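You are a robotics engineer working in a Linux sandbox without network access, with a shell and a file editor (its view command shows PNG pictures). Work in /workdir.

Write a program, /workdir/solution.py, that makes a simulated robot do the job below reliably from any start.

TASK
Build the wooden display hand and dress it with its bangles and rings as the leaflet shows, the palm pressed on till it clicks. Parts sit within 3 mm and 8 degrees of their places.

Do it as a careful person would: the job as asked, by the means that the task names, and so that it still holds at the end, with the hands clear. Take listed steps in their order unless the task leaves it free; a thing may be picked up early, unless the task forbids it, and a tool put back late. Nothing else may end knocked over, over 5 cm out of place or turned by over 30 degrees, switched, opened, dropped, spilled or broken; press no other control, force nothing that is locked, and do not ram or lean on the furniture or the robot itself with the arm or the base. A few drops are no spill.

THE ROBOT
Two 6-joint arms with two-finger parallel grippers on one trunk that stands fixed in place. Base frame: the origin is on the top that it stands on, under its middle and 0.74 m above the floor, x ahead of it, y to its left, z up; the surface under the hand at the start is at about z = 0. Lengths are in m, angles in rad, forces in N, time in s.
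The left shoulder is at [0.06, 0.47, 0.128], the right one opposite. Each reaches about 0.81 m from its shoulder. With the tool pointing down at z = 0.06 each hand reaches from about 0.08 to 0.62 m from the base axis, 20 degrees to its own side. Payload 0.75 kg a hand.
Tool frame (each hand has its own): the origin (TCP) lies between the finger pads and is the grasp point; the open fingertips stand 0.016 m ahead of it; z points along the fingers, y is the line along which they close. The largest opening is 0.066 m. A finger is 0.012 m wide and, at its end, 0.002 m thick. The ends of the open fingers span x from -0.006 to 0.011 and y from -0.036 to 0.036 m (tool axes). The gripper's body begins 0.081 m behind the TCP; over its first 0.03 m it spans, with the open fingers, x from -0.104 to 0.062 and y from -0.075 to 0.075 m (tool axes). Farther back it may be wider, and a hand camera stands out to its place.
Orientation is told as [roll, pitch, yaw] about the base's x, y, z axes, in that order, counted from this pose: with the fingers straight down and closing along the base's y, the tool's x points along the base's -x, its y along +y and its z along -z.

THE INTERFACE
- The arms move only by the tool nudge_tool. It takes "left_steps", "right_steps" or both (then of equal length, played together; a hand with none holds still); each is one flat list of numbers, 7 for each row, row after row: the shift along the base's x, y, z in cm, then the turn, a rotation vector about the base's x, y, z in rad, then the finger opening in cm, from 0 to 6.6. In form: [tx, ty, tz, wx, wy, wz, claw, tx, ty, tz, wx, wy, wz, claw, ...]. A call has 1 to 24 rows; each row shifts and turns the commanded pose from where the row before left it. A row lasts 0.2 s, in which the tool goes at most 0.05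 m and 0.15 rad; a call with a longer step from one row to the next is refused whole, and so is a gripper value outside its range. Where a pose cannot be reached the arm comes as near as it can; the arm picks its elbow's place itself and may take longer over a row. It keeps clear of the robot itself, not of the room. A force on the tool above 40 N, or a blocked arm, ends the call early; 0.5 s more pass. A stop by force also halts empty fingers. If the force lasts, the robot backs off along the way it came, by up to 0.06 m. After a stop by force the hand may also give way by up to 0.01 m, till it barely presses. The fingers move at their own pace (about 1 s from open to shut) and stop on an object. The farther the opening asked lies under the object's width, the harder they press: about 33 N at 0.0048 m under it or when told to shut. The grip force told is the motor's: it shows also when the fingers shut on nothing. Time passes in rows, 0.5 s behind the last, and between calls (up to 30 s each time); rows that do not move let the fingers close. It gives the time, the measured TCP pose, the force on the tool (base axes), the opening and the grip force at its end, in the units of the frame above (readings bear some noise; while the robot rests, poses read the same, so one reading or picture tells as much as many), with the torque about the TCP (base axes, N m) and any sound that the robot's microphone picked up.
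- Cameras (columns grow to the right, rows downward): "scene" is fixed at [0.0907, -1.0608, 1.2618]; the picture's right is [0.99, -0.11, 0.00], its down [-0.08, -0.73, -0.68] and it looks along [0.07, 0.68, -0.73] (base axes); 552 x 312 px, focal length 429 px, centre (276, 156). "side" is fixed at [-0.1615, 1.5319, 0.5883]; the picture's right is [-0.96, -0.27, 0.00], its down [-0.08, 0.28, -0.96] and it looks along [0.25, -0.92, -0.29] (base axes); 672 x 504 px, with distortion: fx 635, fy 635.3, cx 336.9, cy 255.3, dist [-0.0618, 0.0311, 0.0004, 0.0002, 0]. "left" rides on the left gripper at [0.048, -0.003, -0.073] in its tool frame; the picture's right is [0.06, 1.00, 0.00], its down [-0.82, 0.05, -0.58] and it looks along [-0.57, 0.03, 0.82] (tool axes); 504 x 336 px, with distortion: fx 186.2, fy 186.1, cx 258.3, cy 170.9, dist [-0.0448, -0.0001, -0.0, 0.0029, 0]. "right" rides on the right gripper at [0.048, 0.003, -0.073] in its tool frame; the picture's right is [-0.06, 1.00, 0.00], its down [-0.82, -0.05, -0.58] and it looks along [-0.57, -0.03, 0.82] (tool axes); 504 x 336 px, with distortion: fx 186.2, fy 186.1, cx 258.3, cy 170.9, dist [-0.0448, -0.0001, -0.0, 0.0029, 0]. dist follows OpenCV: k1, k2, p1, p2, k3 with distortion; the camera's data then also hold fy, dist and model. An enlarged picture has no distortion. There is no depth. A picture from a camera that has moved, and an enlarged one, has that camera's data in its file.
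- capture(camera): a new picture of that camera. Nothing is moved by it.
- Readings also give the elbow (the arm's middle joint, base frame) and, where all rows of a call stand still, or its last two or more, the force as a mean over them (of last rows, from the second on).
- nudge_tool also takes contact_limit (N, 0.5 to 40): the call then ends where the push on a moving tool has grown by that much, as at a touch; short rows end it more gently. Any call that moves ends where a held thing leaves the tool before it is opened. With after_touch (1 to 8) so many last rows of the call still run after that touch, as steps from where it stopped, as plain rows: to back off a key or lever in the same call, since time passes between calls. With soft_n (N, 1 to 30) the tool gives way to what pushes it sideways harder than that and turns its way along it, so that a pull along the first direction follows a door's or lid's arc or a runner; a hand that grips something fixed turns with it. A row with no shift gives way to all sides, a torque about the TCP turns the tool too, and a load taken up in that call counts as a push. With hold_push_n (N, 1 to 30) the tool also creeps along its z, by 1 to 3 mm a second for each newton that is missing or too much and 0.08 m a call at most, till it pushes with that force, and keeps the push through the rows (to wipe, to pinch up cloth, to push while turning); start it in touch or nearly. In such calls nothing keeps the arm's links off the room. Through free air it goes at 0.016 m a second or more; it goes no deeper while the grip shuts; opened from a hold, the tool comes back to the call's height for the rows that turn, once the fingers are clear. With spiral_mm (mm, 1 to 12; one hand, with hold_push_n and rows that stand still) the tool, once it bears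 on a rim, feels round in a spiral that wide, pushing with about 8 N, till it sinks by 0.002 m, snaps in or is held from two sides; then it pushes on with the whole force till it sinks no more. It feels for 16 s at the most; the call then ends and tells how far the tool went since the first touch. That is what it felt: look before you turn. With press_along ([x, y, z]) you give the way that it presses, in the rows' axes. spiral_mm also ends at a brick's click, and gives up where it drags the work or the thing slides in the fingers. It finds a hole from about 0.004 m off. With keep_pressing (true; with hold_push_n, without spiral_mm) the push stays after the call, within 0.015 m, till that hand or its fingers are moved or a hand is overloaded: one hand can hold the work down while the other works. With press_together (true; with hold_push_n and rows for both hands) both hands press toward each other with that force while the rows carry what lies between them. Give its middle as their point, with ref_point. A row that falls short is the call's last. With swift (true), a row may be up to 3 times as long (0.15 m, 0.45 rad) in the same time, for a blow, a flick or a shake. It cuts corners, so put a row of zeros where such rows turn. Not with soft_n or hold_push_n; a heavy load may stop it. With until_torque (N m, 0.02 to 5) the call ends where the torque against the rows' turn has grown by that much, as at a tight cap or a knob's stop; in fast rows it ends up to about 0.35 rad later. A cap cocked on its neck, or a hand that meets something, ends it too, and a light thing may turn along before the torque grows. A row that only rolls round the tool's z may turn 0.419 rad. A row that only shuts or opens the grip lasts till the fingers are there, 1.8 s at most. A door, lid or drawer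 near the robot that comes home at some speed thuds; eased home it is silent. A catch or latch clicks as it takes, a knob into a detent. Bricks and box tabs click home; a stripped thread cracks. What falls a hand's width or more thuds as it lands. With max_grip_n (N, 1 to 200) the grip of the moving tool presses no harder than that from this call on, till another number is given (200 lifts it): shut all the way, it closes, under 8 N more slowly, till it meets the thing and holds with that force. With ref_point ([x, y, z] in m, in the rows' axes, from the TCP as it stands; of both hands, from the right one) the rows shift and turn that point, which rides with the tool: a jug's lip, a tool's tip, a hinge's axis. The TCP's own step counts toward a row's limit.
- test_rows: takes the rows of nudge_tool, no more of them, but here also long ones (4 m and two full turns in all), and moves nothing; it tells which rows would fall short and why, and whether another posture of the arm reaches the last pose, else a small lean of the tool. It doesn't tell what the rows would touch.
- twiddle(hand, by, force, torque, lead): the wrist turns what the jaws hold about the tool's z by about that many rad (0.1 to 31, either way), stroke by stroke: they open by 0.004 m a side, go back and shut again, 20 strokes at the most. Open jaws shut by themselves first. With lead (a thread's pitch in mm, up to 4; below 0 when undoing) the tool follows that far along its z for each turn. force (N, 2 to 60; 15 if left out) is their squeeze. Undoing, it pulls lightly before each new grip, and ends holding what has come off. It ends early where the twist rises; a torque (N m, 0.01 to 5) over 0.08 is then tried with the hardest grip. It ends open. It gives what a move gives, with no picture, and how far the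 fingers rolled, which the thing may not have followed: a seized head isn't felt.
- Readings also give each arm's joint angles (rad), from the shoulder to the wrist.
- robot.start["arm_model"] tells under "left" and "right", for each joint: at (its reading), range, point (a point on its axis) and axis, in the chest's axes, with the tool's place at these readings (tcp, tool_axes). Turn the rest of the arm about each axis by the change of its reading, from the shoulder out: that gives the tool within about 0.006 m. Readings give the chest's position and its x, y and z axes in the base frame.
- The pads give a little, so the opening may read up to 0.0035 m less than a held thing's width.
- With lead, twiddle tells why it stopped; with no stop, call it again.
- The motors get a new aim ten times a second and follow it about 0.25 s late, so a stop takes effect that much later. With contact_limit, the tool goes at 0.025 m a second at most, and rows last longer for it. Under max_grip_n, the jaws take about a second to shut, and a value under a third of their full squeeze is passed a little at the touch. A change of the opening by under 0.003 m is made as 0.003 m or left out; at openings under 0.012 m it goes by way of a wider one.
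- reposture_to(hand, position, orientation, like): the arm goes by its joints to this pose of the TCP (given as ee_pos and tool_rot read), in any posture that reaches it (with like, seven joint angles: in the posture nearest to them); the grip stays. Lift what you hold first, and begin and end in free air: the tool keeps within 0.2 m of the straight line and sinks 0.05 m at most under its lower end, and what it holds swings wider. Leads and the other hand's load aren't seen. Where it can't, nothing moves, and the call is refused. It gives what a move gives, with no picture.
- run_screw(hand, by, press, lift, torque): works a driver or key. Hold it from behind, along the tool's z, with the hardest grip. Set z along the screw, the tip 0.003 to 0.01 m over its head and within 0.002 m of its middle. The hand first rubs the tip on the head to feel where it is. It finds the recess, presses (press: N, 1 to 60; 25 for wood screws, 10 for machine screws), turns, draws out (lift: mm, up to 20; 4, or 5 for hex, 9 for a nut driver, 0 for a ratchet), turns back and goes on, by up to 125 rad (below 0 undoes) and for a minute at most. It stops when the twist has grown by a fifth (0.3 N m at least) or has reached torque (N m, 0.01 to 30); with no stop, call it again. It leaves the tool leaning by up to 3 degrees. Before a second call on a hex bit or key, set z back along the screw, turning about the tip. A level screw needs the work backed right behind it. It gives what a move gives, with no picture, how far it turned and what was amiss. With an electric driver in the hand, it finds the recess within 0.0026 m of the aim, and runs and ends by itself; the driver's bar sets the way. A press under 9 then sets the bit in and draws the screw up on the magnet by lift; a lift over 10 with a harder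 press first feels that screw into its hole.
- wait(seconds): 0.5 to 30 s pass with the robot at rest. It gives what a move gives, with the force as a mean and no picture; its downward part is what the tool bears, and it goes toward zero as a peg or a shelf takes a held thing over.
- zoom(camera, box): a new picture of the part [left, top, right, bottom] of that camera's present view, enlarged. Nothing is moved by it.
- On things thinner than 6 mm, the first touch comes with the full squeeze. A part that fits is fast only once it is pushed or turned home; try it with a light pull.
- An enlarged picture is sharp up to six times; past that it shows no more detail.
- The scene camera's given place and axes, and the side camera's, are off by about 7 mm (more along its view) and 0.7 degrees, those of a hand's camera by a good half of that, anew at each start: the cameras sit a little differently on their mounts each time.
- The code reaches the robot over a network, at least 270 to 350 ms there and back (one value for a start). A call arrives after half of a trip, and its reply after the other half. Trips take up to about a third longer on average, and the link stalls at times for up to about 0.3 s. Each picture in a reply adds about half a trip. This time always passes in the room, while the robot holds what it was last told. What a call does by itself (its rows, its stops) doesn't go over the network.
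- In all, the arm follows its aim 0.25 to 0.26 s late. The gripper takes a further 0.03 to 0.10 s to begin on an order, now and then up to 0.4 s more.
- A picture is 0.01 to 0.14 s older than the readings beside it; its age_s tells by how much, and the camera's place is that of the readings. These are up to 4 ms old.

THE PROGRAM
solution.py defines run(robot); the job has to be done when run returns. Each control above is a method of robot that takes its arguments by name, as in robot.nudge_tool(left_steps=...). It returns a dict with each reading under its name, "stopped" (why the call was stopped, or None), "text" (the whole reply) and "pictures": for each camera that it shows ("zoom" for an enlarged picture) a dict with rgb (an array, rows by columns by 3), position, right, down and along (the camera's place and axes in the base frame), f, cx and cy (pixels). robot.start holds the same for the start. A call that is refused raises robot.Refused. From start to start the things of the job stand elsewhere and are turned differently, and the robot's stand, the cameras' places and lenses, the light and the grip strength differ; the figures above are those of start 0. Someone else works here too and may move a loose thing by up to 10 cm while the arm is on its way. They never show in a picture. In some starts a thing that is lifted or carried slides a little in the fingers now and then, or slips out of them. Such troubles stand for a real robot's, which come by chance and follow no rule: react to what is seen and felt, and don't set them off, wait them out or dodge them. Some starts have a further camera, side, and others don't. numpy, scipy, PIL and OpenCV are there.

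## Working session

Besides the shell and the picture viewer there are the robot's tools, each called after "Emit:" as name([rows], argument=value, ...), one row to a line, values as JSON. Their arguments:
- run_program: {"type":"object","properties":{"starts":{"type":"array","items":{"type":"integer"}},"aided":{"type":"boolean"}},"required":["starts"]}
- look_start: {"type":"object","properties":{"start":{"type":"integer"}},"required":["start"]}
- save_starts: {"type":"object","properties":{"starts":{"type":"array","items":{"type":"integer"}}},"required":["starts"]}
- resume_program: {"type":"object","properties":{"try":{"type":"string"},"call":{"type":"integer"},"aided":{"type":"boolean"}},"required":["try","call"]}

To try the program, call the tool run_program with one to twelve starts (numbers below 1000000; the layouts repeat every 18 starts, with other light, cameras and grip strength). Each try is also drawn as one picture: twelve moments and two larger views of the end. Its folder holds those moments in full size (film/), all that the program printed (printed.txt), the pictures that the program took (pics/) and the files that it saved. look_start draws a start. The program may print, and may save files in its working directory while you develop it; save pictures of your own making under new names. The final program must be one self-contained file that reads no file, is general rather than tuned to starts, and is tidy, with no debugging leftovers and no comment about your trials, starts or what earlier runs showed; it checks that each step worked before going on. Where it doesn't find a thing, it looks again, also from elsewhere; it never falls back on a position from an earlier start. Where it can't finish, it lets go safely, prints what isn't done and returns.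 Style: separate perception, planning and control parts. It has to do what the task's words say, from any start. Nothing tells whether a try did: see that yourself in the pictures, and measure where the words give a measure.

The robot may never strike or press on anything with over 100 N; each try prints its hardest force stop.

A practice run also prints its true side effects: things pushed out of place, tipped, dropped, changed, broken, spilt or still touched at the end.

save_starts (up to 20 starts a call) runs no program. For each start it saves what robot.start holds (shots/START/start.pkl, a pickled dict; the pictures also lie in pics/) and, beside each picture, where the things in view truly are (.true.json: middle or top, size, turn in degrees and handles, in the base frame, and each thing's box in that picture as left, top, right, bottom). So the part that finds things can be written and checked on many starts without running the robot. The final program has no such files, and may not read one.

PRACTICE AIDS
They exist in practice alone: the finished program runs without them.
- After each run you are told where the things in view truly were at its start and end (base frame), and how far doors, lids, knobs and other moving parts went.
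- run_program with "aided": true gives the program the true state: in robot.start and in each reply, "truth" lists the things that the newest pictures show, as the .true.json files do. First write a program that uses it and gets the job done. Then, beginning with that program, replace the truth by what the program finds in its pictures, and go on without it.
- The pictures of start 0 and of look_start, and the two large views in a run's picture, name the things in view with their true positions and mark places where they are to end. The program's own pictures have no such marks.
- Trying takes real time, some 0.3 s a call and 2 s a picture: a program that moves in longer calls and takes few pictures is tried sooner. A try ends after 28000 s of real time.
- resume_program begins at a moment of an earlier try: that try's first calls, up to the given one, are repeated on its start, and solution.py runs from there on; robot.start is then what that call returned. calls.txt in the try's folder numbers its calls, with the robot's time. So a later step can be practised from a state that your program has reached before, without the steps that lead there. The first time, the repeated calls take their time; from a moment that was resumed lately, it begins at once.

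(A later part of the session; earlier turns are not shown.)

Emit:
run_program(starts=[120,122,124,125,127,130,134,136])

```text
start 120: the program ran to its end; ended at 883 s after 588 calls; force stops 0; side effects: none; picture: runs/026_start120/film.png
truly, at the start (base frame, m): display foot middle [0.386, 0.025, 0.06], turned 146.0 degrees; wooden wrist middle [0.313, -0.143, 0.038], turned -3.0 degrees; resin bangle middle [0.279, -0.337, 0.008], turned -93.0 degrees; resin bangle middle [0.042, -0.278, 0.008], turned -100.0 degrees; resin bangle middle [0.463, -0.163, 0.008], turned -96.0 degrees; wooden thumb middle [0.205, 0.249, 0.032], turned 60.0 degrees; medium wooden finger middle [0.339, 0.372, 0.049], turned -73.0 degrees; long wooden finger middle [0.364, 0.29, 0.056], turned -73.0 degrees; medium wooden finger middle [0.388, 0.207, 0.049], turned -73.0 degrees; short wooden finger middle [0.351, 0.331, 0.041], turned -73.0 degrees; band ring middle [0.307, 0.273, 0.023], turned -73.0 degrees; band ring middle [0.327, 0.206, 0.023], turned -73.0 degrees; band ring middle [0.287, 0.34, 0.023], turned -73.0 degrees; wooden palm middle [0.14, -0.104, 0.015], turned -150.0 degrees; peg board middle [0.332, 0.28, 0.012], turned -73.0 degrees; necklace case middle [0.66, -0.44, 0.053], turned -87.0 degrees
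truly, at the end (base frame, m): display foot middle [0.386, 0.025, 0.06], turned 146.0 degrees; wooden wrist middle [0.386, 0.026, 0.058], turned 47.0 degrees; resin bangle middle [0.385, 0.026, 0.028], turned 22.0 degrees; resin bangle middle [0.386, 0.027, 0.043], turned -11.0 degrees; resin bangle middle [0.386, 0.026, 0.058], turned -40.0 degrees; wooden thumb middle [0.447, -0.015, 0.172], turned -19.0 degrees; medium wooden finger middle [0.415, 0.006, 0.211], turned -138.0 degrees; long wooden finger middle [0.396, 0.019, 0.221], turned -48.0 degrees; medium wooden finger middle [0.377, 0.032, 0.211], turned -25.0 degrees; short wooden finger middle [0.358, 0.045, 0.2], turned -148.0 degrees; band ring middle [0.415, 0.006, 0.189], turned 41.0 degrees; band ring middle [0.376, 0.033, 0.189], turned -108.0 degrees; band ring middle [0.376, 0.032, 0.198], turned -170.0 degrees; wooden palm middle [0.398, 0.018, 0.141], turned 146.0 degrees; peg board middle [0.331, 0.282, 0.012], turned -73.0 degrees; leaflet middle [0.564, 0.403, 0.133], turned -100.0 degrees
[588] The display hand is built and dressed.

start 122: the program ran to its end; ended at 960 s after 640 calls; force stops 0; side effects: none; picture: runs/026_start122/film.png
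truly, at the start (base frame, m): display foot middle [0.222, -0.059, 0.06], turned -165.0 degrees; wooden wrist middle [0.416, -0.147, 0.038], turned 5.0 degrees; resin bangle middle [0.453, -0.452, 0.008], turned -178.0 degrees; resin bangle middle [0.166, -0.224, 0.008], turned 146.0 degrees; resin bangle middle [0.527, -0.21, 0.008], turned 30.0 degrees; wooden thumb middle [0.283, -0.171, 0.032], turned -50.0 degrees; medium wooden finger middle [0.376, 0.252, 0.049], turned -85.0 degrees; long wooden finger middle [0.383, 0.166, 0.056], turned -85.0 degrees; medium wooden finger middle [0.39, 0.08, 0.049], turned -85.0 degrees; short wooden finger middle [0.379, 0.209, 0.041], turned -85.0 degrees; band ring middle [0.324, 0.161, 0.023], turned -85.0 degrees; band ring middle [0.33, 0.091, 0.023], turned -85.0 degrees; band ring middle [0.318, 0.231, 0.023], turned -85.0 degrees; wooden palm middle [0.312, -0.347, 0.015], turned 101.0 degrees; peg board middle [0.349, 0.163, 0.012], turned -85.0 degrees; leaflet middle [0.635, 0.129, 0.133], turned -94.0 degrees
truly, at the end (base frame, m): display foot middle [0.201, -0.006, 0.06], turned 180.0 degrees; wooden wrist middle [0.201, -0.007, 0.058], turned 34.0 degrees; resin bangle middle [0.201, -0.006, 0.028], turned -176.0 degrees; resin bangle middle [0.201, -0.007, 0.043], turned 77.0 degrees; resin bangle middle [0.203, -0.007, 0.058], turned 28.0 degrees; wooden thumb middle [0.274, -0.007, 0.172], turned -137.0 degrees; medium wooden finger middle [0.236, -0.007, 0.211], turned -159.0 degrees; long wooden finger middle [0.213, -0.006, 0.221], turned -89.0 degrees; medium wooden finger middle [0.19, -0.006, 0.211], turned -92.0 degrees; short wooden finger middle [0.167, -0.006, 0.2], turned -128.0 degrees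; band ring middle [0.236, -0.006, 0.189], turned -62.0 degrees; band ring middle [0.189, -0.005, 0.189], turned 15.0 degrees; band ring middle [0.189, -0.005, 0.198], turned -88.0 degrees; wooden palm middle [0.215, -0.006, 0.141], turned 179.0 degrees; peg board middle [0.349, 0.164, 0.012], turned -85.0 degrees
[640] The display hand is built and dressed.

start 124: the program ran to its end; ended at 971 s after 633 calls; force stops 0; side effects: none; picture: runs/026_start124/film.png
truly, at the start (base frame, m): display foot middle [0.396, -0.05, 0.06], turned 14.0 degrees; wooden wrist middle [0.229, -0.391, 0.038], turned 34.0 degrees; resin bangle middle [0.127, -0.149, 0.008], turned 13.0 degrees; resin bangle middle [0.26, -0.282, 0.008], turned -103.0 degrees; resin bangle middle [0.373, -0.362, 0.008], turned -13.0 degrees; wooden thumb middle [0.254, 0.032, 0.032], turned -155.0 degrees; medium wooden finger middle [0.196, 0.315, 0.049], turned -65.0 degrees; long wooden finger middle [0.233, 0.237, 0.056], turned -65.0 degrees; medium wooden finger middle [0.27, 0.16, 0.049], turned -65.0 degrees; short wooden finger middle [0.215, 0.276, 0.041], turned -65.0 degrees; band ring middle [0.18, 0.212, 0.023], turned -65.0 degrees; band ring middle [0.21, 0.149, 0.023], turned -65.0 degrees; band ring middle [0.15, 0.276, 0.023], turned -65.0 degrees; wooden palm middle [0.42, -0.205, 0.015], turned 170.0 degrees; leaflet middle [0.602, 0.322, 0.133], turned -95.0 degrees; peg board middle [0.203, 0.223, 0.012], turned -65.0 degrees
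truly, at the end (base frame, m): display foot middle [0.279, -0.088, 0.06], turned 144.0 degrees; wooden wrist middle [0.28, -0.087, 0.058], turned -21.0 degrees; resin bangle middle [0.28, -0.087, 0.028], turned 95.0 degrees; resin bangle middle [0.28, -0.086, 0.043], turned 151.0 degrees; resin bangle middle [0.279, -0.089, 0.058], turned 89.0 degrees; wooden thumb middle [0.335, -0.135, 0.172], turned -138.0 degrees; medium wooden finger middle [0.305, -0.111, 0.211], turned 2.0 degrees; long wooden finger middle [0.288, -0.095, 0.221], turned -157.0 degrees; medium wooden finger middle [0.27, -0.081, 0.211], turned -24.0 degrees; short wooden finger middle [0.253, -0.066, 0.2], turned -25.0 degrees; band ring middle [0.305, -0.111, 0.189], turned -41.0 degrees; band ring middle [0.271, -0.081, 0.189], turned -167.0 degrees; band ring middle [0.271, -0.081, 0.198], turned 41.0 degrees; wooden palm middle [0.29, -0.097, 0.141], turned 141.0 degrees; peg board middle [0.202, 0.223, 0.012], turned -65.0 degrees; leaflet middle [0.602, 0.322, 0.133], turned -95.0 degrees
[126] Fitting the red bangle: the red bangle is not where it was.
[633] The display hand is built and dressed.

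start 125: the program ran to its end; ended at 1043 s after 706 calls; force stops 0; side effects: none; picture: runs/026_start125/film.png
truly, at the start (base frame, m): display foot middle [0.354, 0.035, 0.06], turned -96.0 degrees; wooden wrist middle [0.185, -0.027, 0.038], turned 49.0 degrees; resin bangle middle [0.214, -0.242, 0.008], turned -141.0 degrees; resin bangle middle [0.108, -0.124, 0.008], turned -1.0 degrees; resin bangle middle [0.396, -0.322, 0.008], turned 65.0 degrees; wooden thumb middle [0.173, 0.047, 0.032], turned 53.0 degrees; medium wooden finger middle [0.285, 0.327, 0.049], turned -105.0 degrees; long wooden finger middle [0.262, 0.244, 0.056], turned -105.0 degrees; medium wooden finger middle [0.239, 0.161, 0.049], turned -105.0 degrees; short wooden finger middle [0.274, 0.285, 0.041], turned -105.0 degrees; band ring middle [0.205, 0.259, 0.023], turned -105.0 degrees; band ring middle [0.187, 0.192, 0.023], turned -105.0 degrees; band ring middle [0.224, 0.327, 0.023], turned -105.0 degrees; wooden palm middle [0.373, -0.163, 0.015], turned 21.0 degrees; leaflet middle [0.528, 0.393, 0.133], turned -96.0 degrees; peg board middle [0.23, 0.253, 0.012], turned -105.0 degrees
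truly, at the end (base frame, m): display foot middle [0.281, 0.032, 0.06], turned -163.0 degrees; wooden wrist middle [0.281, 0.031, 0.058], turned 38.0 degrees; resin bangle middle [0.281, 0.032, 0.028], turned -114.0 degrees; resin bangle middle [0.281, 0.031, 0.043], turned -7.0 degrees; resin bangle middle [0.282, 0.03, 0.058], turned 98.0 degrees; wooden thumb middle [0.351, 0.054, 0.172], turned 13.0 degrees; medium wooden finger middle [0.314, 0.043, 0.211], turned -159.0 degrees; long wooden finger middle [0.292, 0.036, 0.221], turned -99.0 degrees; medium wooden finger middle [0.27, 0.029, 0.211], turned 4.0 degrees; short wooden finger middle [0.248, 0.022, 0.2], turned -125.0 degrees; band ring middle [0.314, 0.043, 0.189], turned -60.0 degrees; band ring middle [0.27, 0.029, 0.189], turned -158.0 degrees; band ring middle [0.27, 0.03, 0.198], turned -122.0 degrees; wooden palm middle [0.294, 0.037, 0.141], turned -163.0 degrees; leaflet middle [0.528, 0.393, 0.133], turned -96.0 degrees; peg board middle [0.229, 0.252, 0.012], turned -106.0 degrees
[279] Fitting the palm: the jaws did not close on the palm.
[300] Fitting the palm: the jaws did not close on the palm.
[706] The display hand is built and dressed.

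start 127: the program ran to its end; ended at 1018 s after 674 calls; force stops 0; side effects: none; picture: runs/026_start127/film.png
truly, at the start (base frame, m): display foot middle [0.351, 0.036, 0.06], turned 15.0 degrees; wooden wrist middle [0.184, -0.035, 0.038], turned -27.0 degrees; resin bangle middle [0.181, -0.344, 0.008], turned 95.0 degrees; resin bangle middle [0.182, -0.195, 0.008], turned -2.0 degrees; resin bangle middle [0.566, -0.181, 0.008], turned -139.0 degrees; wooden thumb middle [0.396, 0.196, 0.032], turned 31.0 degrees; medium wooden finger middle [0.275, 0.348, 0.049], turned -73.0 degrees; long wooden finger middle [0.3, 0.266, 0.056], turned -73.0 degrees; medium wooden finger middle [0.325, 0.183, 0.049], turned -73.0 degrees; short wooden finger middle [0.288, 0.307, 0.041], turned -73.0 degrees; band ring middle [0.244, 0.249, 0.023], turned -73.0 degrees; band ring middle [0.264, 0.182, 0.023], turned -73.0 degrees; band ring middle [0.223, 0.316, 0.023], turned -73.0 degrees; wooden palm middle [0.381, -0.104, 0.015], turned -14.0 degrees; necklace case middle [0.66, -0.44, 0.053], turned -87.0 degrees; peg board middle [0.268, 0.256, 0.012], turned -73.0 degrees
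truly, at the end (base frame, m): display foot middle [0.281, 0.041, 0.06], turned 105.0 degrees; wooden wrist middle [0.281, 0.041, 0.058], turned -7.0 degrees; resin bangle middle [0.281, 0.042, 0.028], turned -130.0 degrees; resin bangle middle [0.28, 0.041, 0.043], turned 44.0 degrees; resin bangle middle [0.28, 0.04, 0.058], turned -109.0 degrees; wooden thumb middle [0.301, -0.029, 0.172], turned 73.0 degrees; medium wooden finger middle [0.29, 0.008, 0.211], turned -59.0 degrees; long wooden finger middle [0.284, 0.03, 0.221], turned -55.0 degrees; medium wooden finger middle [0.277, 0.053, 0.211], turned -44.0 degrees; short wooden finger middle [0.271, 0.074, 0.2], turned -45.0 degrees; band ring middle [0.29, 0.008, 0.189], turned -153.0 degrees; band ring middle [0.278, 0.052, 0.189], turned -135.0 degrees; band ring middle [0.277, 0.053, 0.198], turned -161.0 degrees; wooden palm middle [0.284, 0.028, 0.141], turned 106.0 degrees; peg board middle [0.271, 0.257, 0.012], turned -74.0 degrees; leaflet middle [0.584, 0.372, 0.133], turned -97.0 degrees
[674] The display hand is built and dressed.

start 130: the program ran to its end; ended at 896 s after 558 calls; force stops 0; side effects: none; picture: runs/026_start130/film.png
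truly, at the start (base frame, m): display foot middle [0.284, 0.135, 0.06], turned 26.0 degrees; wooden wrist middle [0.054, -0.096, 0.038], turned -174.0 degrees; resin bangle middle [0.239, -0.295, 0.008], turned 58.0 degrees; resin bangle middle [0.375, -0.046, 0.008], turned 154.0 degrees; resin bangle middle [0.5, -0.198, 0.008], turned 145.0 degrees; wooden thumb middle [0.345, 0.472, 0.032], turned 150.0 degrees; medium wooden finger middle [0.278, 0.473, 0.049], turned -87.0 degrees; long wooden finger middle [0.283, 0.387, 0.056], turned -87.0 degrees; medium wooden finger middle [0.288, 0.301, 0.049], turned -87.0 degrees; short wooden finger middle [0.281, 0.43, 0.041], turned -87.0 degrees; band ring middle [0.224, 0.384, 0.023], turned -87.0 degrees; band ring middle [0.228, 0.314, 0.023], turned -87.0 degrees; band ring middle [0.22, 0.454, 0.023], turned -87.0 degrees; wooden palm middle [0.076, -0.208, 0.015], turned -11.0 degrees; necklace case middle [0.66, -0.34, 0.053], turned -87.0 degrees; peg board middle [0.249, 0.385, 0.012], turned -87.0 degrees
truly, at the end (base frame, m): display foot middle [0.263, 0.102, 0.06], turned 101.0 degrees; wooden wrist middle [0.263, 0.101, 0.058], turned -162.0 degrees; resin bangle middle [0.263, 0.101, 0.028], turned 157.0 degrees; resin bangle middle [0.262, 0.1, 0.043], turned 171.0 degrees; resin bangle middle [0.263, 0.102, 0.058], turned -149.0 degrees; wooden thumb middle [0.277, 0.03, 0.172], turned 118.0 degrees; medium wooden finger middle [0.271, 0.061, 0.211], turned -58.0 degrees; long wooden finger middle [0.265, 0.09, 0.221], turned -103.0 degrees; medium wooden finger middle [0.261, 0.112, 0.211], turned -85.0 degrees; short wooden finger middle [0.416, 0.048, 0.007], turned 96.0 degrees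; band ring middle [0.223, 0.384, 0.023], turned -86.0 degrees; band ring middle [0.227, 0.314, 0.023], turned -86.0 degrees; band ring middle [0.218, 0.453, 0.023], turned -86.0 degrees; wooden palm middle [0.266, 0.088, 0.141], turned 101.0 degrees; peg board middle [0.248, 0.385, 0.012], turned -86.0 degrees; leaflet middle [0.632, 0.41, 0.133], turned -91.0 degrees
[526] Fitting the little: no hand can both take and seat the little.
[528] Fitting the little: no hand can both take and seat the little.
[531] Fitting the little: no hand can both take and seat the little.
[534] Fitting the little: no hand can both take and seat the little.
[537] Fitting the little: no hand can both take and seat the little.
[540] Fitting the little: no hand can both take and seat the little.
[543] Fitting the little: no hand can both take and seat the little.
[546] Fitting the little: no hand can both take and seat the little.
[549] Fitting the little: no hand can both take and seat the little.
[552] Fitting the little: no hand can both take and seat the little.
[555] Fitting the little: no hand can both take and seat the little.
[555] Stopping: the little could not be fitted.
[558] Not done: little, gold ring, silver ring, blue ring.

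start 134: the program ran to its end; ended at 886 s after 577 calls; force stops 0; side effects: none; picture: runs/026_start134/film.png
truly, at the start (base frame, m): display foot middle [0.272, -0.022, 0.06], turned 114.0 degrees; wooden wrist middle [0.139, -0.184, 0.038], turned 77.0 degrees; resin bangle middle [0.231, -0.367, 0.008], turned -142.0 degrees; resin bangle middle [0.368, -0.48, 0.008], turned -122.0 degrees; resin bangle middle [0.49, -0.232, 0.008], turned -73.0 degrees; wooden thumb middle [0.407, 0.013, 0.032], turned -65.0 degrees; medium wooden finger middle [0.262, 0.271, 0.049], turned -110.0 degrees; long wooden finger middle [0.233, 0.19, 0.056], turned -110.0 degrees; medium wooden finger middle [0.205, 0.109, 0.049], turned -110.0 degrees; short wooden finger middle [0.248, 0.231, 0.041], turned -110.0 degrees; band ring middle [0.178, 0.21, 0.023], turned -110.0 degrees; band ring middle [0.154, 0.144, 0.023], turned -110.0 degrees; band ring middle [0.201, 0.276, 0.023], turned -110.0 degrees; wooden palm middle [0.341, -0.218, 0.015], turned -160.0 degrees; peg board middle [0.202, 0.202, 0.012], turned -110.0 degrees; leaflet middle [0.57, 0.189, 0.133], turned -88.0 degrees
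truly, at the end (base frame, m): display foot middle [0.272, -0.022, 0.06], turned 114.0 degrees; wooden wrist middle [0.272, -0.022, 0.058], turned 72.0 degrees; resin bangle middle [0.271, -0.023, 0.028], turned -70.0 degrees; resin bangle middle [0.273, -0.022, 0.043], turned 4.0 degrees; resin bangle middle [0.272, -0.022, 0.058], turned -10.0 degrees; wooden thumb middle [0.304, -0.092, 0.175], turned 19.0 degrees; medium wooden finger middle [0.287, -0.054, 0.211], turned -150.0 degrees; long wooden finger middle [0.277, -0.033, 0.221], turned -128.0 degrees; medium wooden finger middle [0.267, -0.012, 0.211], turned -107.0 degrees; short wooden finger middle [0.257, 0.009, 0.2], turned -132.0 degrees; band ring middle [0.287, -0.054, 0.189], turned -93.0 degrees; band ring middle [0.268, -0.012, 0.189], turned -49.0 degrees; band ring middle [0.266, -0.012, 0.198], turned -66.0 degrees; wooden palm middle [0.278, -0.035, 0.141], turned 116.0 degrees; peg board middle [0.202, 0.202, 0.012], turned -109.0 degrees; necklace case middle [0.61, -0.49, 0.053], turned -87.0 degrees
[577] The display hand is built and dressed.

start 136: the program ran to its end; ended at 997 s after 627 calls; force stops 0; side effects: none; picture: runs/026_start136/film.png
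truly, at the start (base frame, m): display foot middle [0.251, -0.08, 0.06], turned -135.0 degrees; wooden wrist middle [0.286, -0.235, 0.038], turned -128.0 degrees; resin bangle middle [0.192, -0.26, 0.008], turned -171.0 degrees; resin bangle middle [0.089, -0.322, 0.008], turned 12.0 degrees; resin bangle middle [0.472, -0.236, 0.008], turned 11.0 degrees; wooden thumb middle [0.287, 0.093, 0.032], turned -119.0 degrees; medium wooden finger middle [0.207, 0.265, 0.049], turned -125.0 degrees; long wooden finger middle [0.157, 0.194, 0.056], turned -125.0 degrees; medium wooden finger middle [0.108, 0.123, 0.049], turned -125.0 degrees; short wooden finger middle [0.182, 0.229, 0.041], turned -125.0 degrees; band ring middle [0.109, 0.228, 0.023], turned -125.0 degrees; band ring middle [0.069, 0.17, 0.023], turned -125.0 degrees; band ring middle [0.149, 0.285, 0.023], turned -125.0 degrees; wooden palm middle [0.263, -0.387, 0.015], turned -159.0 degrees; leaflet middle [0.527, 0.105, 0.133], turned -83.0 degrees; peg board middle [0.13, 0.213, 0.012], turned -125.0 degrees
truly, at the end (base frame, m): display foot middle [0.196, 0.0, 0.06], turned 180.0 degrees; wooden wrist middle [0.195, -0.001, 0.058], turned -100.0 degrees; resin bangle middle [0.195, 0.0, 0.028], turned 99.0 degrees; resin bangle middle [0.194, -0.001, 0.043], turned 61.0 degrees; resin bangle middle [0.196, -0.002, 0.058], turned -38.0 degrees; wooden thumb middle [0.269, -0.002, 0.172], turned -59.0 degrees; medium wooden finger middle [0.23, -0.001, 0.211], turned -104.0 degrees; long wooden finger middle [0.207, 0.0, 0.221], turned -109.0 degrees; medium wooden finger middle [0.184, 0.0, 0.211], turned -166.0 degrees; short wooden finger middle [0.161, 0.001, 0.2], turned -124.0 degrees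; band ring middle [0.23, -0.001, 0.189], turned 83.0 degrees; band ring middle [0.184, 0.0, 0.189], turned 153.0 degrees; band ring middle [0.183, 0.0, 0.198], turned -162.0 degrees; wooden palm middle [0.21, -0.001, 0.141], turned 178.0 degrees; peg board middle [0.129, 0.213, 0.012], turned -125.0 degrees; necklace case middle [0.61, -0.49, 0.053], turned -87.0 degrees
[627] The display hand is built and dressed.
```

```bash
cd /workdir; awk '/===== thumb/,/===== index/' runs/026_start134/log.txt | grep -v "foot:\|wrist:" | cut -c1-170 | head -70; grep "thumb" runs/026_start134/log.txt | tail -3 | cut -c1-170
```

```text
===== thumb
STATE 257
  [258] 419s r reach.go.travel rows 13 F [ 8.   7.1 -1.1] lead [  3 -42   2   0 -13  -1] op 44.6/0
    [259] r board: ok sup 0.88 sh 0.38 sur 2.3 d [-1.6  1.5 -0.6] -> [210.7 197.9  -0.1] [  -0.1    0.4 -109.5]
    [260] r thumb: ok sup 0.73 sh 1.00 sur 1.9 d [-0.  -3.8 -2.8] -> [415.7   6.8  14.1] [ 0.6  0.3 -0. ]
  [261] 422s r take.grasp.line rows 4 F [2.3 0.8 4. ] lead [ 5 -3 -4 -1 -9  7] op 33.6/0
    [262] r thumb: ok sup 0.70 sh 1.00 sur 1.3 d [ 0.3  0.1 -0.7] -> [415.7   7.   13.8] [0.5 0.2 0.4]
  [263] 423s r take.grasp.settle rows 2 F [1.3 1.  2.9] lead [ 3 -1 -9 -1 -2  4] op 33.6/0
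  [264] 425s r take.grasp.settle rows 2 F [-1.1 -1.7  2.6] lead [ 2 -2 -8 -3 -8  3] op 33.6/0
  [265] 427s r take.grasp.line rows 6 F [ -9.5 -11.4   0.5] lead [  2   0 -22  -2   1   4] op 33.6/0
  [266] 428s r take.grasp.grip rows 1 F [-10.1 -10.8  -0.1] lead [  2  -3 -15   0  -6   1] op 17.5/33
  [267] 430s r take.shift.line rows 6 F [-0.9 -2.  -5.8] lead [  3 -43 -18  -3   0   8] op 17.5/33
  [268] 432s r take.shift.line rows 4 F [-0.5 -1.9 -5.8] lead [  2 -41 -22  -2   3   0] op 17.5/33
    [269] r thumb: ok sup 0.70 sh 0.92 sur 0.8 d [-0.5  0.7  0.1] -> [18.4  0.2 36. ] [ 110.5 -109.7  -29.8]
  [270] 436s r reach.go.travel rows 15 F [3.8 4.4 4.9] lead [-1 -3 -8  3  0 -2] op 17.3/34
  [271] 441s l watch.go.travel rows 15 F [-8.9  8.7 -3.4] lead [ -2  -5 -11 -13  -5  -2] op 66.0/0
    [272] l palm: ok sup 0.85 sh 0.29 sur 3.1 d [0.6 0.4 1. ] -> [ 0.2 -0.1 95.7] [ 0.  -0.3  2.2]
    [272] MOVED thumb
    [272] l thumb: ok sup 0.93 sh 0.83 sur 0.6 d [-1.4 -0.8 -1. ] -> [19.4  1.3 36.5] [ 110.4 -110.3  -30.4]
    [273] r palm: ok sup 0.93 sh 0.54 sur 1.2 d [-0.7 -0.3  0.2] -> [ 0.1 -0.2 95.8] [ 0.2 -0.2  2.1]
    [273] r thumb: ok sup 0.88 sh 0.93 sur 1.5 d [ 0.6 -0.3  0. ] -> [19.1  0.3 36.2] [ 110.7 -109.8  -29.2]
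  OFFSET thumb before [-1.2  0.4 37.2] now [-1.8  0.2 36.5] tilt 0.8 entry 13
  [274] 444s r fit.thread.line rows 4 F [0.6 0.1 3.3] lead [ 4  8 -9 -8  2  6] op 17.3/33
    [275] l palm: ok sup 0.87 sh 0.29 sur 1.0 d [-0.2 -0.1 -0.2] -> [ 0.2 -0.2 95.8] [ 0.  -0.2  2.2]
    [275] MOVED thumb
    [275] l thumb: ok sup 0.91 sh 0.81 sur 0.6 d [-0.3 -0.2 -0.2] -> [19.4  0.6 36.3] [ 113.5 -107.7  -31. ]
    [276] r palm: ok sup 0.97 sh 0.52 sur 1.1 d [-0.1  0.1  0.2] -> [ 0.1 -0.2 95.8] [ 0.2 -0.1  2.2]
    [276] MOVED thumb
    [276] r thumb: ok sup 0.94 sh 0.91 sur 0.9 d [ 0.5 -0.4  0.7] -> [19.3  0.1 35.4] [ 116.4 -107.9  -28.3]
  OFFSET thumb before [ 0.  -0.5 21.1] now [-0.6 -0.2 21. ] tilt 2.7 entry 13
  [277] 446s r thread.dip.settle rows 2 F [-3.1 -2.4  0.7] lead [ -4   5 -11   1  -2  -3] op 17.3/33
  [278] 448s r thread.dip.settle rows 2 F [-4.  -5.  -2.2] lead [ -4   4 -21   6   0  -5] op 17.3/33
  [279] 449s r thread.dip.settle rows 2 F [-6.4 -6.9 -5.5] lead [ -5   4 -19   7   3 -11] op 17.3/33
  [280] 451s r fit.thread.dip rows 5 F [-4.8 -4.1 -0.2] lead [ -4   8 -18   2   3  -9] op 17.3/33
    [281] l palm: ok sup 0.83 sh 0.29 sur 0.5 d [-0.1 -0.  -0. ] -> [ 0.1 -0.2 95.8] [ 0.2 -0.1  2.2]
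    [281] MOVED thumb
    [281] l thumb: ok sup 0.89 sh 0.69 sur 0.8 d [-0.7  0.4 -0.6] -> [19.2  0.7 36. ] [ 113.4 -107.5  -30.4]
    [282] r palm: ok sup 0.95 sh 0.47 sur 0.9 d [-0.  -0.3 -0. ] -> [ 0.1 -0.2 95.8] [ 0.3 -0.   2.2]
    [282] MOVED thumb
    [282] r thumb: ok sup 0.87 sh 0.86 sur 1.1 d [ 0.6 -0.6  0.6] -> [19.2  0.1 35.3] [ 114.4 -110.6  -26.7]
  OFFSET thumb before [-0.6 -0.3  8.7] now [-0.5 -0.5  8.8] tilt 1.7 entry 13
  [283] 454s r fit.lower.line rows 5 F [ -7.4 -11.3   2.5] lead [ -1  12 -19   2  -2   6] op 17.3/33
    [284] l palm: ok sup 0.78 sh 0.29 sur 0.5 d [-0.3  0.2 -0.1] -> [ 0.1 -0.2 95.8] [ 0.2 -0.   2.2]
    [284] MOVED thumb
    [284] l thumb: ok sup 0.87 sh 0.54 sur 2.3 d [-3.5  0.7 -0.5] -> [18.7  3.5 36.1] [122.3 -96.4 -29.2]
    [285] r palm: ok sup 0.93 sh 0.43 sur 0.8 d [0.1 0.1 0.2] -> [ 0.1 -0.2 95.8] [ 0.3 -0.   2.2]
    [285] r thumb: ok sup 0.83 sh 0.80 sur 3.4 d [ 3.4  0.4 -0.2] -> [19.2  0.2 36.3] [122.6 -98.5 -33.2]
  OFFSET thumb before [ 0.1 -0.1  1. ] now [0.3 0.  0.2] tilt 3.8 entry 13
  [286] 458s r fit.let_go.grip rows 1 F [ 1.2 -0.5  1.6] lead [ -1  11 -18   2  -4   4] op 25.3/0
  [287] 460s r fit.let_go.line rows 8 F [-0.9  0.  -5.8] lead [ -5 -27 -16   2   3  -8] op 25.3/0
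    [288] l palm: ok sup 0.79 sh 0.33 sur 0.8 d [-0.3  0.1 -0.1] -> [ 0.1 -0.2 95.8] [ 0.4 -0.1  2.2]
    [288] GUESS thumb x2 sup 0.85 sh 0.81 sur 2.9 score 256 at [308.8 -85.2 156.8] [ 24.8 -13.5 114. ] 0.0s
DONE thumb [-1.5  0.4  1. ] 1.3 TRUE None
===== index
    [572] r thumb: NO sup 0.51 sh 0.79 sur 3.1 d [ 2.3 -0.9 -0.9] -> [-65.4   0.2  61.1] [  1.1 -23.9  -0.2]
    [575] MOVED thumb
    [575] r thumb: ok sup 0.94 sh 0.88 sur 3.4 d [ 0.6 -0.9  2.4] -> [-65.7  -0.1  60.9] [ -4.3 -28.8  -0.5]
```

```bash
cd /workdir && awk '/===== little/,/no hand/' runs/026_start130/log.txt | grep -v "foot:\|wrist:" | cut -c1-170 | head -90
```

```text
===== little
STATE 454
  [455] 709s l reach.go.travel rows 15 F [7.2 2.6 0.6] lead [  7 -21   7  -7   4  10] op 44.9/0
    [456] l board: ok sup 1.00 sh 0.48 sur 0.9 d [-0.8  1.2  0.1] -> [246.6 387.4   0.4] [ -0.3  -0.  -86.1]
    [457] l little: ok sup 0.84 sh 0.90 sur 1.0 d [ 0.3 -0.1  0.3] -> [-43.   33.5  22.1] [0.3 0.7 0. ]
  [458] 712s l take.grasp.line rows 4 F [0.5 1.2 4. ] lead [ 2  3 -7 -2 12  6] op 27.8/0
    [459] l little: ok sup 0.83 sh 0.89 sur 0.7 d [-0.3 -0.2  0. ] -> [-43.   33.5  22.1] [ 0.3  0.7 -0. ]
  [460] 714s l take.grasp.settle rows 2 F [-0.2  0.6  4.9] lead [11  1 -5 -8 16 11] op 27.8/0
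  [461] 715s l take.grasp.settle rows 2 F [-2.1  0.4  2.9] lead [ 2  2 -7 -2  9  5] op 27.8/0
  [462] 717s l take.grasp.line rows 6 F [1.  1.8 4.7] lead [ 5  7 -6 -1 14 11] op 27.8/0
  [463] 718s l take.grasp.grip rows 1 F [-0.8  0.2  3.7] lead [ 8  7 -6 -3 14 12] op 12.4/33
  [464] 720s l take.shift.line rows 6 F [ 1.9 -0.5 -6.8] lead [  4 -23 -13  -3  17   5] op 12.4/33
  [465] 722s l take.shift.line rows 4 F [ 1.4 -0.2 -6.2] lead [  5 -21 -13  -3  13   5] op 12.4/33
    [466] l little: ok sup 0.71 sh 0.92 sur 1.5 d [ 0.  -0.5  0.4] -> [17.9  0.1 35.2] [  20.  -151.5   -5.3]
  [467] 726s l reach.go.travel rows 13 F [-3.4  8.  -4.1] lead [  1  -6 -11 -10  -6  11] op 12.4/33
  [468] 730s r watch.go.travel rows 13 F [  0.3 -10.3  -0.4] lead [ 19  13 -30  11  57 -36] op 65.8/0
    [469] r palm: ok sup 0.93 sh 0.30 sur 1.1 d [ 0.3 -1.1  1.6] -> [ 0.8 -0.6 96.2] [-0.8  0.3  0.8]
    [469] r little: ok sup 0.93 sh 0.69 sur 1.2 d [-0.2  0.1 -0.5] -> [18.1  0.4 35.3] [  20.  -150.    -2.6]
    [470] l palm: ok sup 0.91 sh 0.66 sur 1.7 d [-0.4  0.2 -0.2] -> [ 0.7 -0.3 96.3] [-0.6  0.2  1.3]
    [470] l little: ok sup 0.64 sh 0.89 sur 2.0 d [ 0.4  0.1 -0.3] -> [17.9  0.  36.8] [  18.8 -150.3   -5.1]
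  OFFSET little before [ 1.5 -1.4 43.4] now [ 2.3 -1.3 43.2] tilt 1.6 entry 13
  [471] 734s l fit.thread.line rows 5 F [ 4.1 -7.5  4.7] lead [ -1 -33   2  -5  -5  10] op 12.4/33
    [472] r palm: ok sup 0.91 sh 0.29 sur 0.9 d [-0.1  0.  -0.3] -> [ 0.6 -0.3 96.2] [-0.6  0.3  1.2]
    [472] r little: ok sup 0.92 sh 0.71 sur 1.6 d [-0.2 -0.8 -0.1] -> [18.1  0.  36.6] [  18.5 -149.7   -4.1]
    [473] l palm: ok sup 0.88 sh 0.59 sur 1.4 d [-0.1  0.2 -0. ] -> [ 0.6 -0.1 96.3] [-0.5  0.2  1.5]
    [473] l little: ok sup 0.71 sh 0.88 sur 2.5 d [-0.1  0.1  0.9] -> [17.7  0.1 36. ] [  17.7 -149.8   -4.8]
  OFFSET little before [ 0.5 -2.2 20.5] now [ 1.3 -2.1 19.9] tilt 0.6 entry 13
  [474] 736s l thread.dip.settle rows 2 F [1.1 0.4 2.2] lead [-1 -9  2 -8 -1  6] op 12.4/34
  [475] 738s l thread.dip.settle rows 2 F [ 2.6 -1.8  3.6] lead [  1  -9   1 -11   4   8] op 12.4/33
  [476] 739s l thread.dip.settle rows 2 F [0.2 0.7 0.7] lead [ 2 -9  0 -9 -6  8] op 12.4/32
  [477] 740s l thread.dip.settle rows 2 F [ 3.  -6.9  2.4] lead [  3 -28  -4  -7  -2   6] op 12.4/33
  [478] 742s l thread.dip.settle rows 2 F [ 1.4 -3.8 -0.4] lead [  1 -28  -4  -2  -6   4] op 12.4/33
  [479] 744s l fit.thread.dip rows 5 F [-4.7  6.8 -1.3] lead [  3  -3  -5 -10  -5  13] op 12.4/33
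    [480] r palm: ok sup 0.89 sh 0.21 sur 1.3 d [0.2 0.2 0.3] -> [ 0.7 -0.1 96.4] [-0.3  0.2  1.5]
    [480] r little: ok sup 0.84 sh 0.65 sur 0.4 d [ 0.  -0.2  0.1] -> [17.7 -0.  35.9] [  16.7 -149.9   -4.5]
    [481] l palm: ok sup 0.89 sh 0.51 sur 0.7 d [ 0.3  0.3 -0.2] -> [ 0.8 -0.1 96.4] [-0.3  0.1  1.6]
    [481] MOVED little
    [481] l little: ok sup 0.86 sh 0.80 sur 0.9 d [-0.3 -0.  -0.4] -> [18.3 -0.  36.2] [  13.9 -146.7   -4.6]
  OFFSET little before [-0.2 -0.4  8. ] now [ 1.  -0.1  7.7] tilt 5.1 entry 13
  [482] 747s l fit.lower.line rows 6 F [ 2.1 -4.9  5.9] lead [  4 -27   4 -12  -4  19] op 12.4/33
    [483] r palm: ok sup 0.91 sh 0.17 sur 1.0 d [ 0.1  0.2 -0.1] -> [ 0.8 -0.1 96.4] [-0.2  0.   1.6]
    [483] r little: ok sup 0.80 sh 0.55 sur 2.6 d [-0.2 -0.8 -0.4] -> [18.1 -0.2 35.9] [  14.8 -149.4   -4.4]
    [484] l palm: ok sup 0.81 sh 0.42 sur 1.5 d [-0.5  0.9 -0.2] -> [ 0.9 -0.1 96.4] [-0.2 -0.1  1.5]
    [484] MOVED little
    [484] l little: ok sup 0.86 sh 0.83 sur 1.7 d [-4.5 -0.4  1.7] -> [21.   0.2 32.6] [  22.4 -147.2   -6.2]
  OFFSET little before [-0.2 -0.4  0. ] now [4.5 0.1 1.1] tilt 1.9 entry 13
  [485] 751s l fit.lower.line rows 7 F [-6.  14.5  1. ] lead [  0   3  -8 -12  -8  12] op 12.4/33
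    [486] r palm: ok sup 0.83 sh 0.18 sur 0.7 d [ 0.1 -0.  -0.1] -> [ 0.9 -0.1 96.4] [-0.1 -0.1  1.5]
    [486] r little: ok sup 0.79 sh 0.51 sur 4.0 d [ 2.1 -1.  -1.7] -> [20.8 -0.2 34. ] [  17.5 -144.    -5.3]
    [487] l palm: ok sup 0.77 sh 0.49 sur 1.4 d [-0.2  1.2 -0.3] -> [ 0.9 -0.  96.4] [-0.2 -0.1  1.5]
    [487] l little: ok sup 0.85 sh 0.81 sur 2.6 d [-0.   0.4  0.8] -> [20.4  0.1 33.8] [  14.9 -144.2   -5.1]
  OFFSET little before [1.7 0.  1. ] now [ 0.  -0.1 -0.2] tilt 3.7 entry 13
  [488] 754s l fit.let_go.grip rows 1 F [-1.6  4.3  0.6] lead [  0 -10  -5 -12  -8  14] op 20.5/0
  [489] 756s l fit.let_go.line rows 8 F [ 0.9 -1.6 -5.4] lead [  7 -31 -10 -14  -4  13] op 20.5/0
    [490] r palm: ok sup 0.85 sh 0.27 sur 2.3 d [-1. -1.  0.] -> [ 0.9 -0.1 96.4] [-0.2  0.   1.5]
    [490] GUESS little x2 sup 0.43 sh 0.81 sur 3.2 score -114 at [255.4 135.4 183.1] [ -0.1   0.3 101.3] 0.0s
  [491] 760s l reach.go.travel rows 6 F [ 4.4 -4.1  5.5] lead [-19 -20  -2   7  -1 -15] op 65.5/0
    [492] l palm: ok sup 0.74 sh 0.55 sur 2.6 d [ 0.3 -0.6 -1. ] -> [ 0.9 -0.1 96.4] [-0.4 -0.   1.7]
    [492] GUESS little x2 sup 0.66 sh 0.85 sur 4.0 score 46 at [256.3 136.2 183.6] [ -7.9   5.3 101.6] 0.0s
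  [493] 766s r park.go.travel rows 22 F [6.4 7.2 2.5] lead [-24 -29 -28  54  28 -63] op 65.8/0
  [494] 771s r park.go.travel rows 22 F [7.4 1.5 6. ] lead [-15 -56  31  17 -45 -36] op 65.8/0
  [495] 775s l reach.go.travel rows 15 F [ 3.7 10.9 -6.2] lead [ -5  -3 -14  13   2   2] op 65.5/0
    [496] l palm: ok sup 0.86 sh 0.47 sur 1.0 d [-0.9  0.3 -0.4] -> [ 0.9 -0.1 96.4] [-0.4  0.1  1.7]
    [496] GUESS little x2 sup 0.37 sh 0.91 sur 1.3 score -91 at [254.8 135.9 190.1] [  0.4   0.8 101.8] 0.0s
  [497] 778s l reach.go.travel rows 4 F [ 0.4 10.2 -5. ] lead [ 0 -8 -8 14 -6  6] op 65.5/0
    [498] l palm: ok sup 0.86 sh 0.48 sur 0.9 d [-0.1  0.2  0. ] -> [ 0.9 -0.1 96.4] [-0.4  0.2  1.7]
    [498] GUESS little x2 sup 0.43 sh 0.85 sur 2.2 score -56 at [255.2 135.6 183.6] [ -1.3  -1.1 101.7] 0.0s
  [499] 783s l reach.go.travel rows 15 F [ 4.4 -7.6  2.5] lead [ -1 -39   1  -7   1 -11] op 65.5/0
  [500] 787s l reach.go.travel rows 14 F [-8.  -1.  -3.3] lead [ -4 -11 -11  -4   0 -11] op 65.5/0
    [501] MOVED palm
    [501] l palm: ok sup 0.97 sh 0.32 sur 0.9 d [-0.1 -1.9 -0.7] -> [ 0.8 -0.3 96.4] [-1.5 -0.3  1.6]
    [501] GUESS little x2 sup 0.25 sh 0.94 sur 2.0 score -216 at [253.7 135.5 193.1] [  0.7  -3.  101.6] 0.0s
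  [502] 790s l reach.go.travel rows 7 F [-8.5  4.6 -0.9] lead [ -7  -4 -12   5  -6  -1] op 65.5/0
  [504] 794s l reach.go.travel rows 10 F [ 5.5 -3.8  3.6] lead [-11 -20  -6   2 -10 -12] op 65.5/0
    [505] l little: NO sup 0.49 sh 0.80 sur 2.2 d [-0.   5.4 -2.3] -> [33.7 -0.4 85.8] [   5.4    1.7 -174.3]
  [506] 800s l reach.go.travel rows 20 F [ 0.8 10.6 -9.2] lead [-11  -9  -2  15  -2   1] op 65.5/0
    [507] l little: NO sup 0.32 sh 0.88 sur 1.3 d [ 1.8 -1.7  0.2] -> [33.7 -0.4 85.8] [   5.4    1.7 -174.3]
  [508] 802s l reach.go.travel rows 5 F [  0.6 -11.2   6.6] lead [ -5 -32   0   5  -4  -5] op 65.5/0
    [509] l board: ok sup 0.98 sh 0.90 sur 1.7 d [-0.4 -1.9 -1.4] -> [245.8 387.2   0.4] [ -0.3  -0.  -86. ]
  [510] 806s l reach.go.travel rows 11 F [-1.6 -9.7  5.1] lead [ -6 -35   1   3  -4   9] op 65.5/0
    [511] l board: ok sup 1.00 sh 0.43 sur 1.7 d [ 0.6 -0.7 -1.1] -> [245.8 386.9   0.3] [ -0.3  -0.  -86. ]
    [512] GUESS little x1 sup 0.00 sh 1.00 sur 1.3 score -195 at [ 297.2 -152.3   12.9] [ 0.  0. -0.] 0.0s
    [512] GUESS little x24 sup 0.00 sh 1.00 sur 2.1 score -161 at [ 357.2 -189.8    7. ] [  0.1 127.2 127.2] 0.6s
    [513] GUESS little x1 sup 0.00 sh 1.00 sur 2.5 score -191 at [ 294.2 -247.8   13.3] [-0.  0.  0.] 0.0s
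    [513] GUESS little x24 sup 0.00 sh 1.00 sur 1.5 score -193 at [ 288.6 -165.8    6.8] [  29.9 -110.2 -110.2] 0.6s
  [514] 813s l reach.go.travel rows 12 F [ 6.9  5.4 -6. ] lead [ -5  -7 -10   3  -1   6] op 65.5/0
    [515] l board: ok sup 0.93 sh 0.26 sur 1.3 d [ 0.7 -0.2 -0.6] -> [245.9 386.7   0.3] [ -0.3  -0.  -86. ]
    [516] GUESS little x1 sup 0.81 sh 1.00 sur 1.1 score 132 at [-133.2   42.5   13.2] [-0.   0.1  0. ] 0.0s
    [516] GUESS little x24 sup 0.78 sh 1.00 sur 1.4 score 140 at [-137.3   15.4    7.1] [ 81.6 -44.9 -44.9] 0.8s
    [517] GUESS little x1 sup 0.58 sh 1.00 sur 0.3 score 16 at [-114.5  -21.8   12.9] [ 0.  0. -0.] 0.0s
```

```bash
cd /workdir && cd runs/026_start130 && python3 ../../mont.py 4 0.7 v0480.png v0481.png v0483.png v0484.png v0486.png v0487.png v0490.png v0492.png 2>/dev/null; cd ../..; cat mont.py; ls tmp/m.png -la
```

```text
import sys
from PIL import Image, ImageDraw
def mont(files,out,cols=3,scale=1,label=True):
    ims=[Image.open(f).convert('RGB') if isinstance(f,str) else Image.fromarray(f) for f in files]
    ims=[i.resize((int(i.width*scale),int(i.height*scale)),Image.LANCZOS) for i in ims]
    w=max(i.width for i in ims);h=max(i.height for i in ims)
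    W=Image.new('RGB',(w*min(cols,len(ims)),h*((len(ims)+cols-1)//cols)))
    for k,i in enumerate(ims):
        if label and isinstance(files[k],str): ImageDraw.Draw(i).text((2,2),files[k].split('/')[-1],fill=(0,255,255))
        W.paste(i,((k%cols)*w,(k//cols)*h))
    W.save(out)
if __name__=='__main__':
    mont(sys.argv[3:],'/workdir/tmp/m.png',int(sys.argv[1]),float(sys.argv[2]))
-rw-r--r-- 1 agent agent 833732 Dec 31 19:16 tmp/m.png
```

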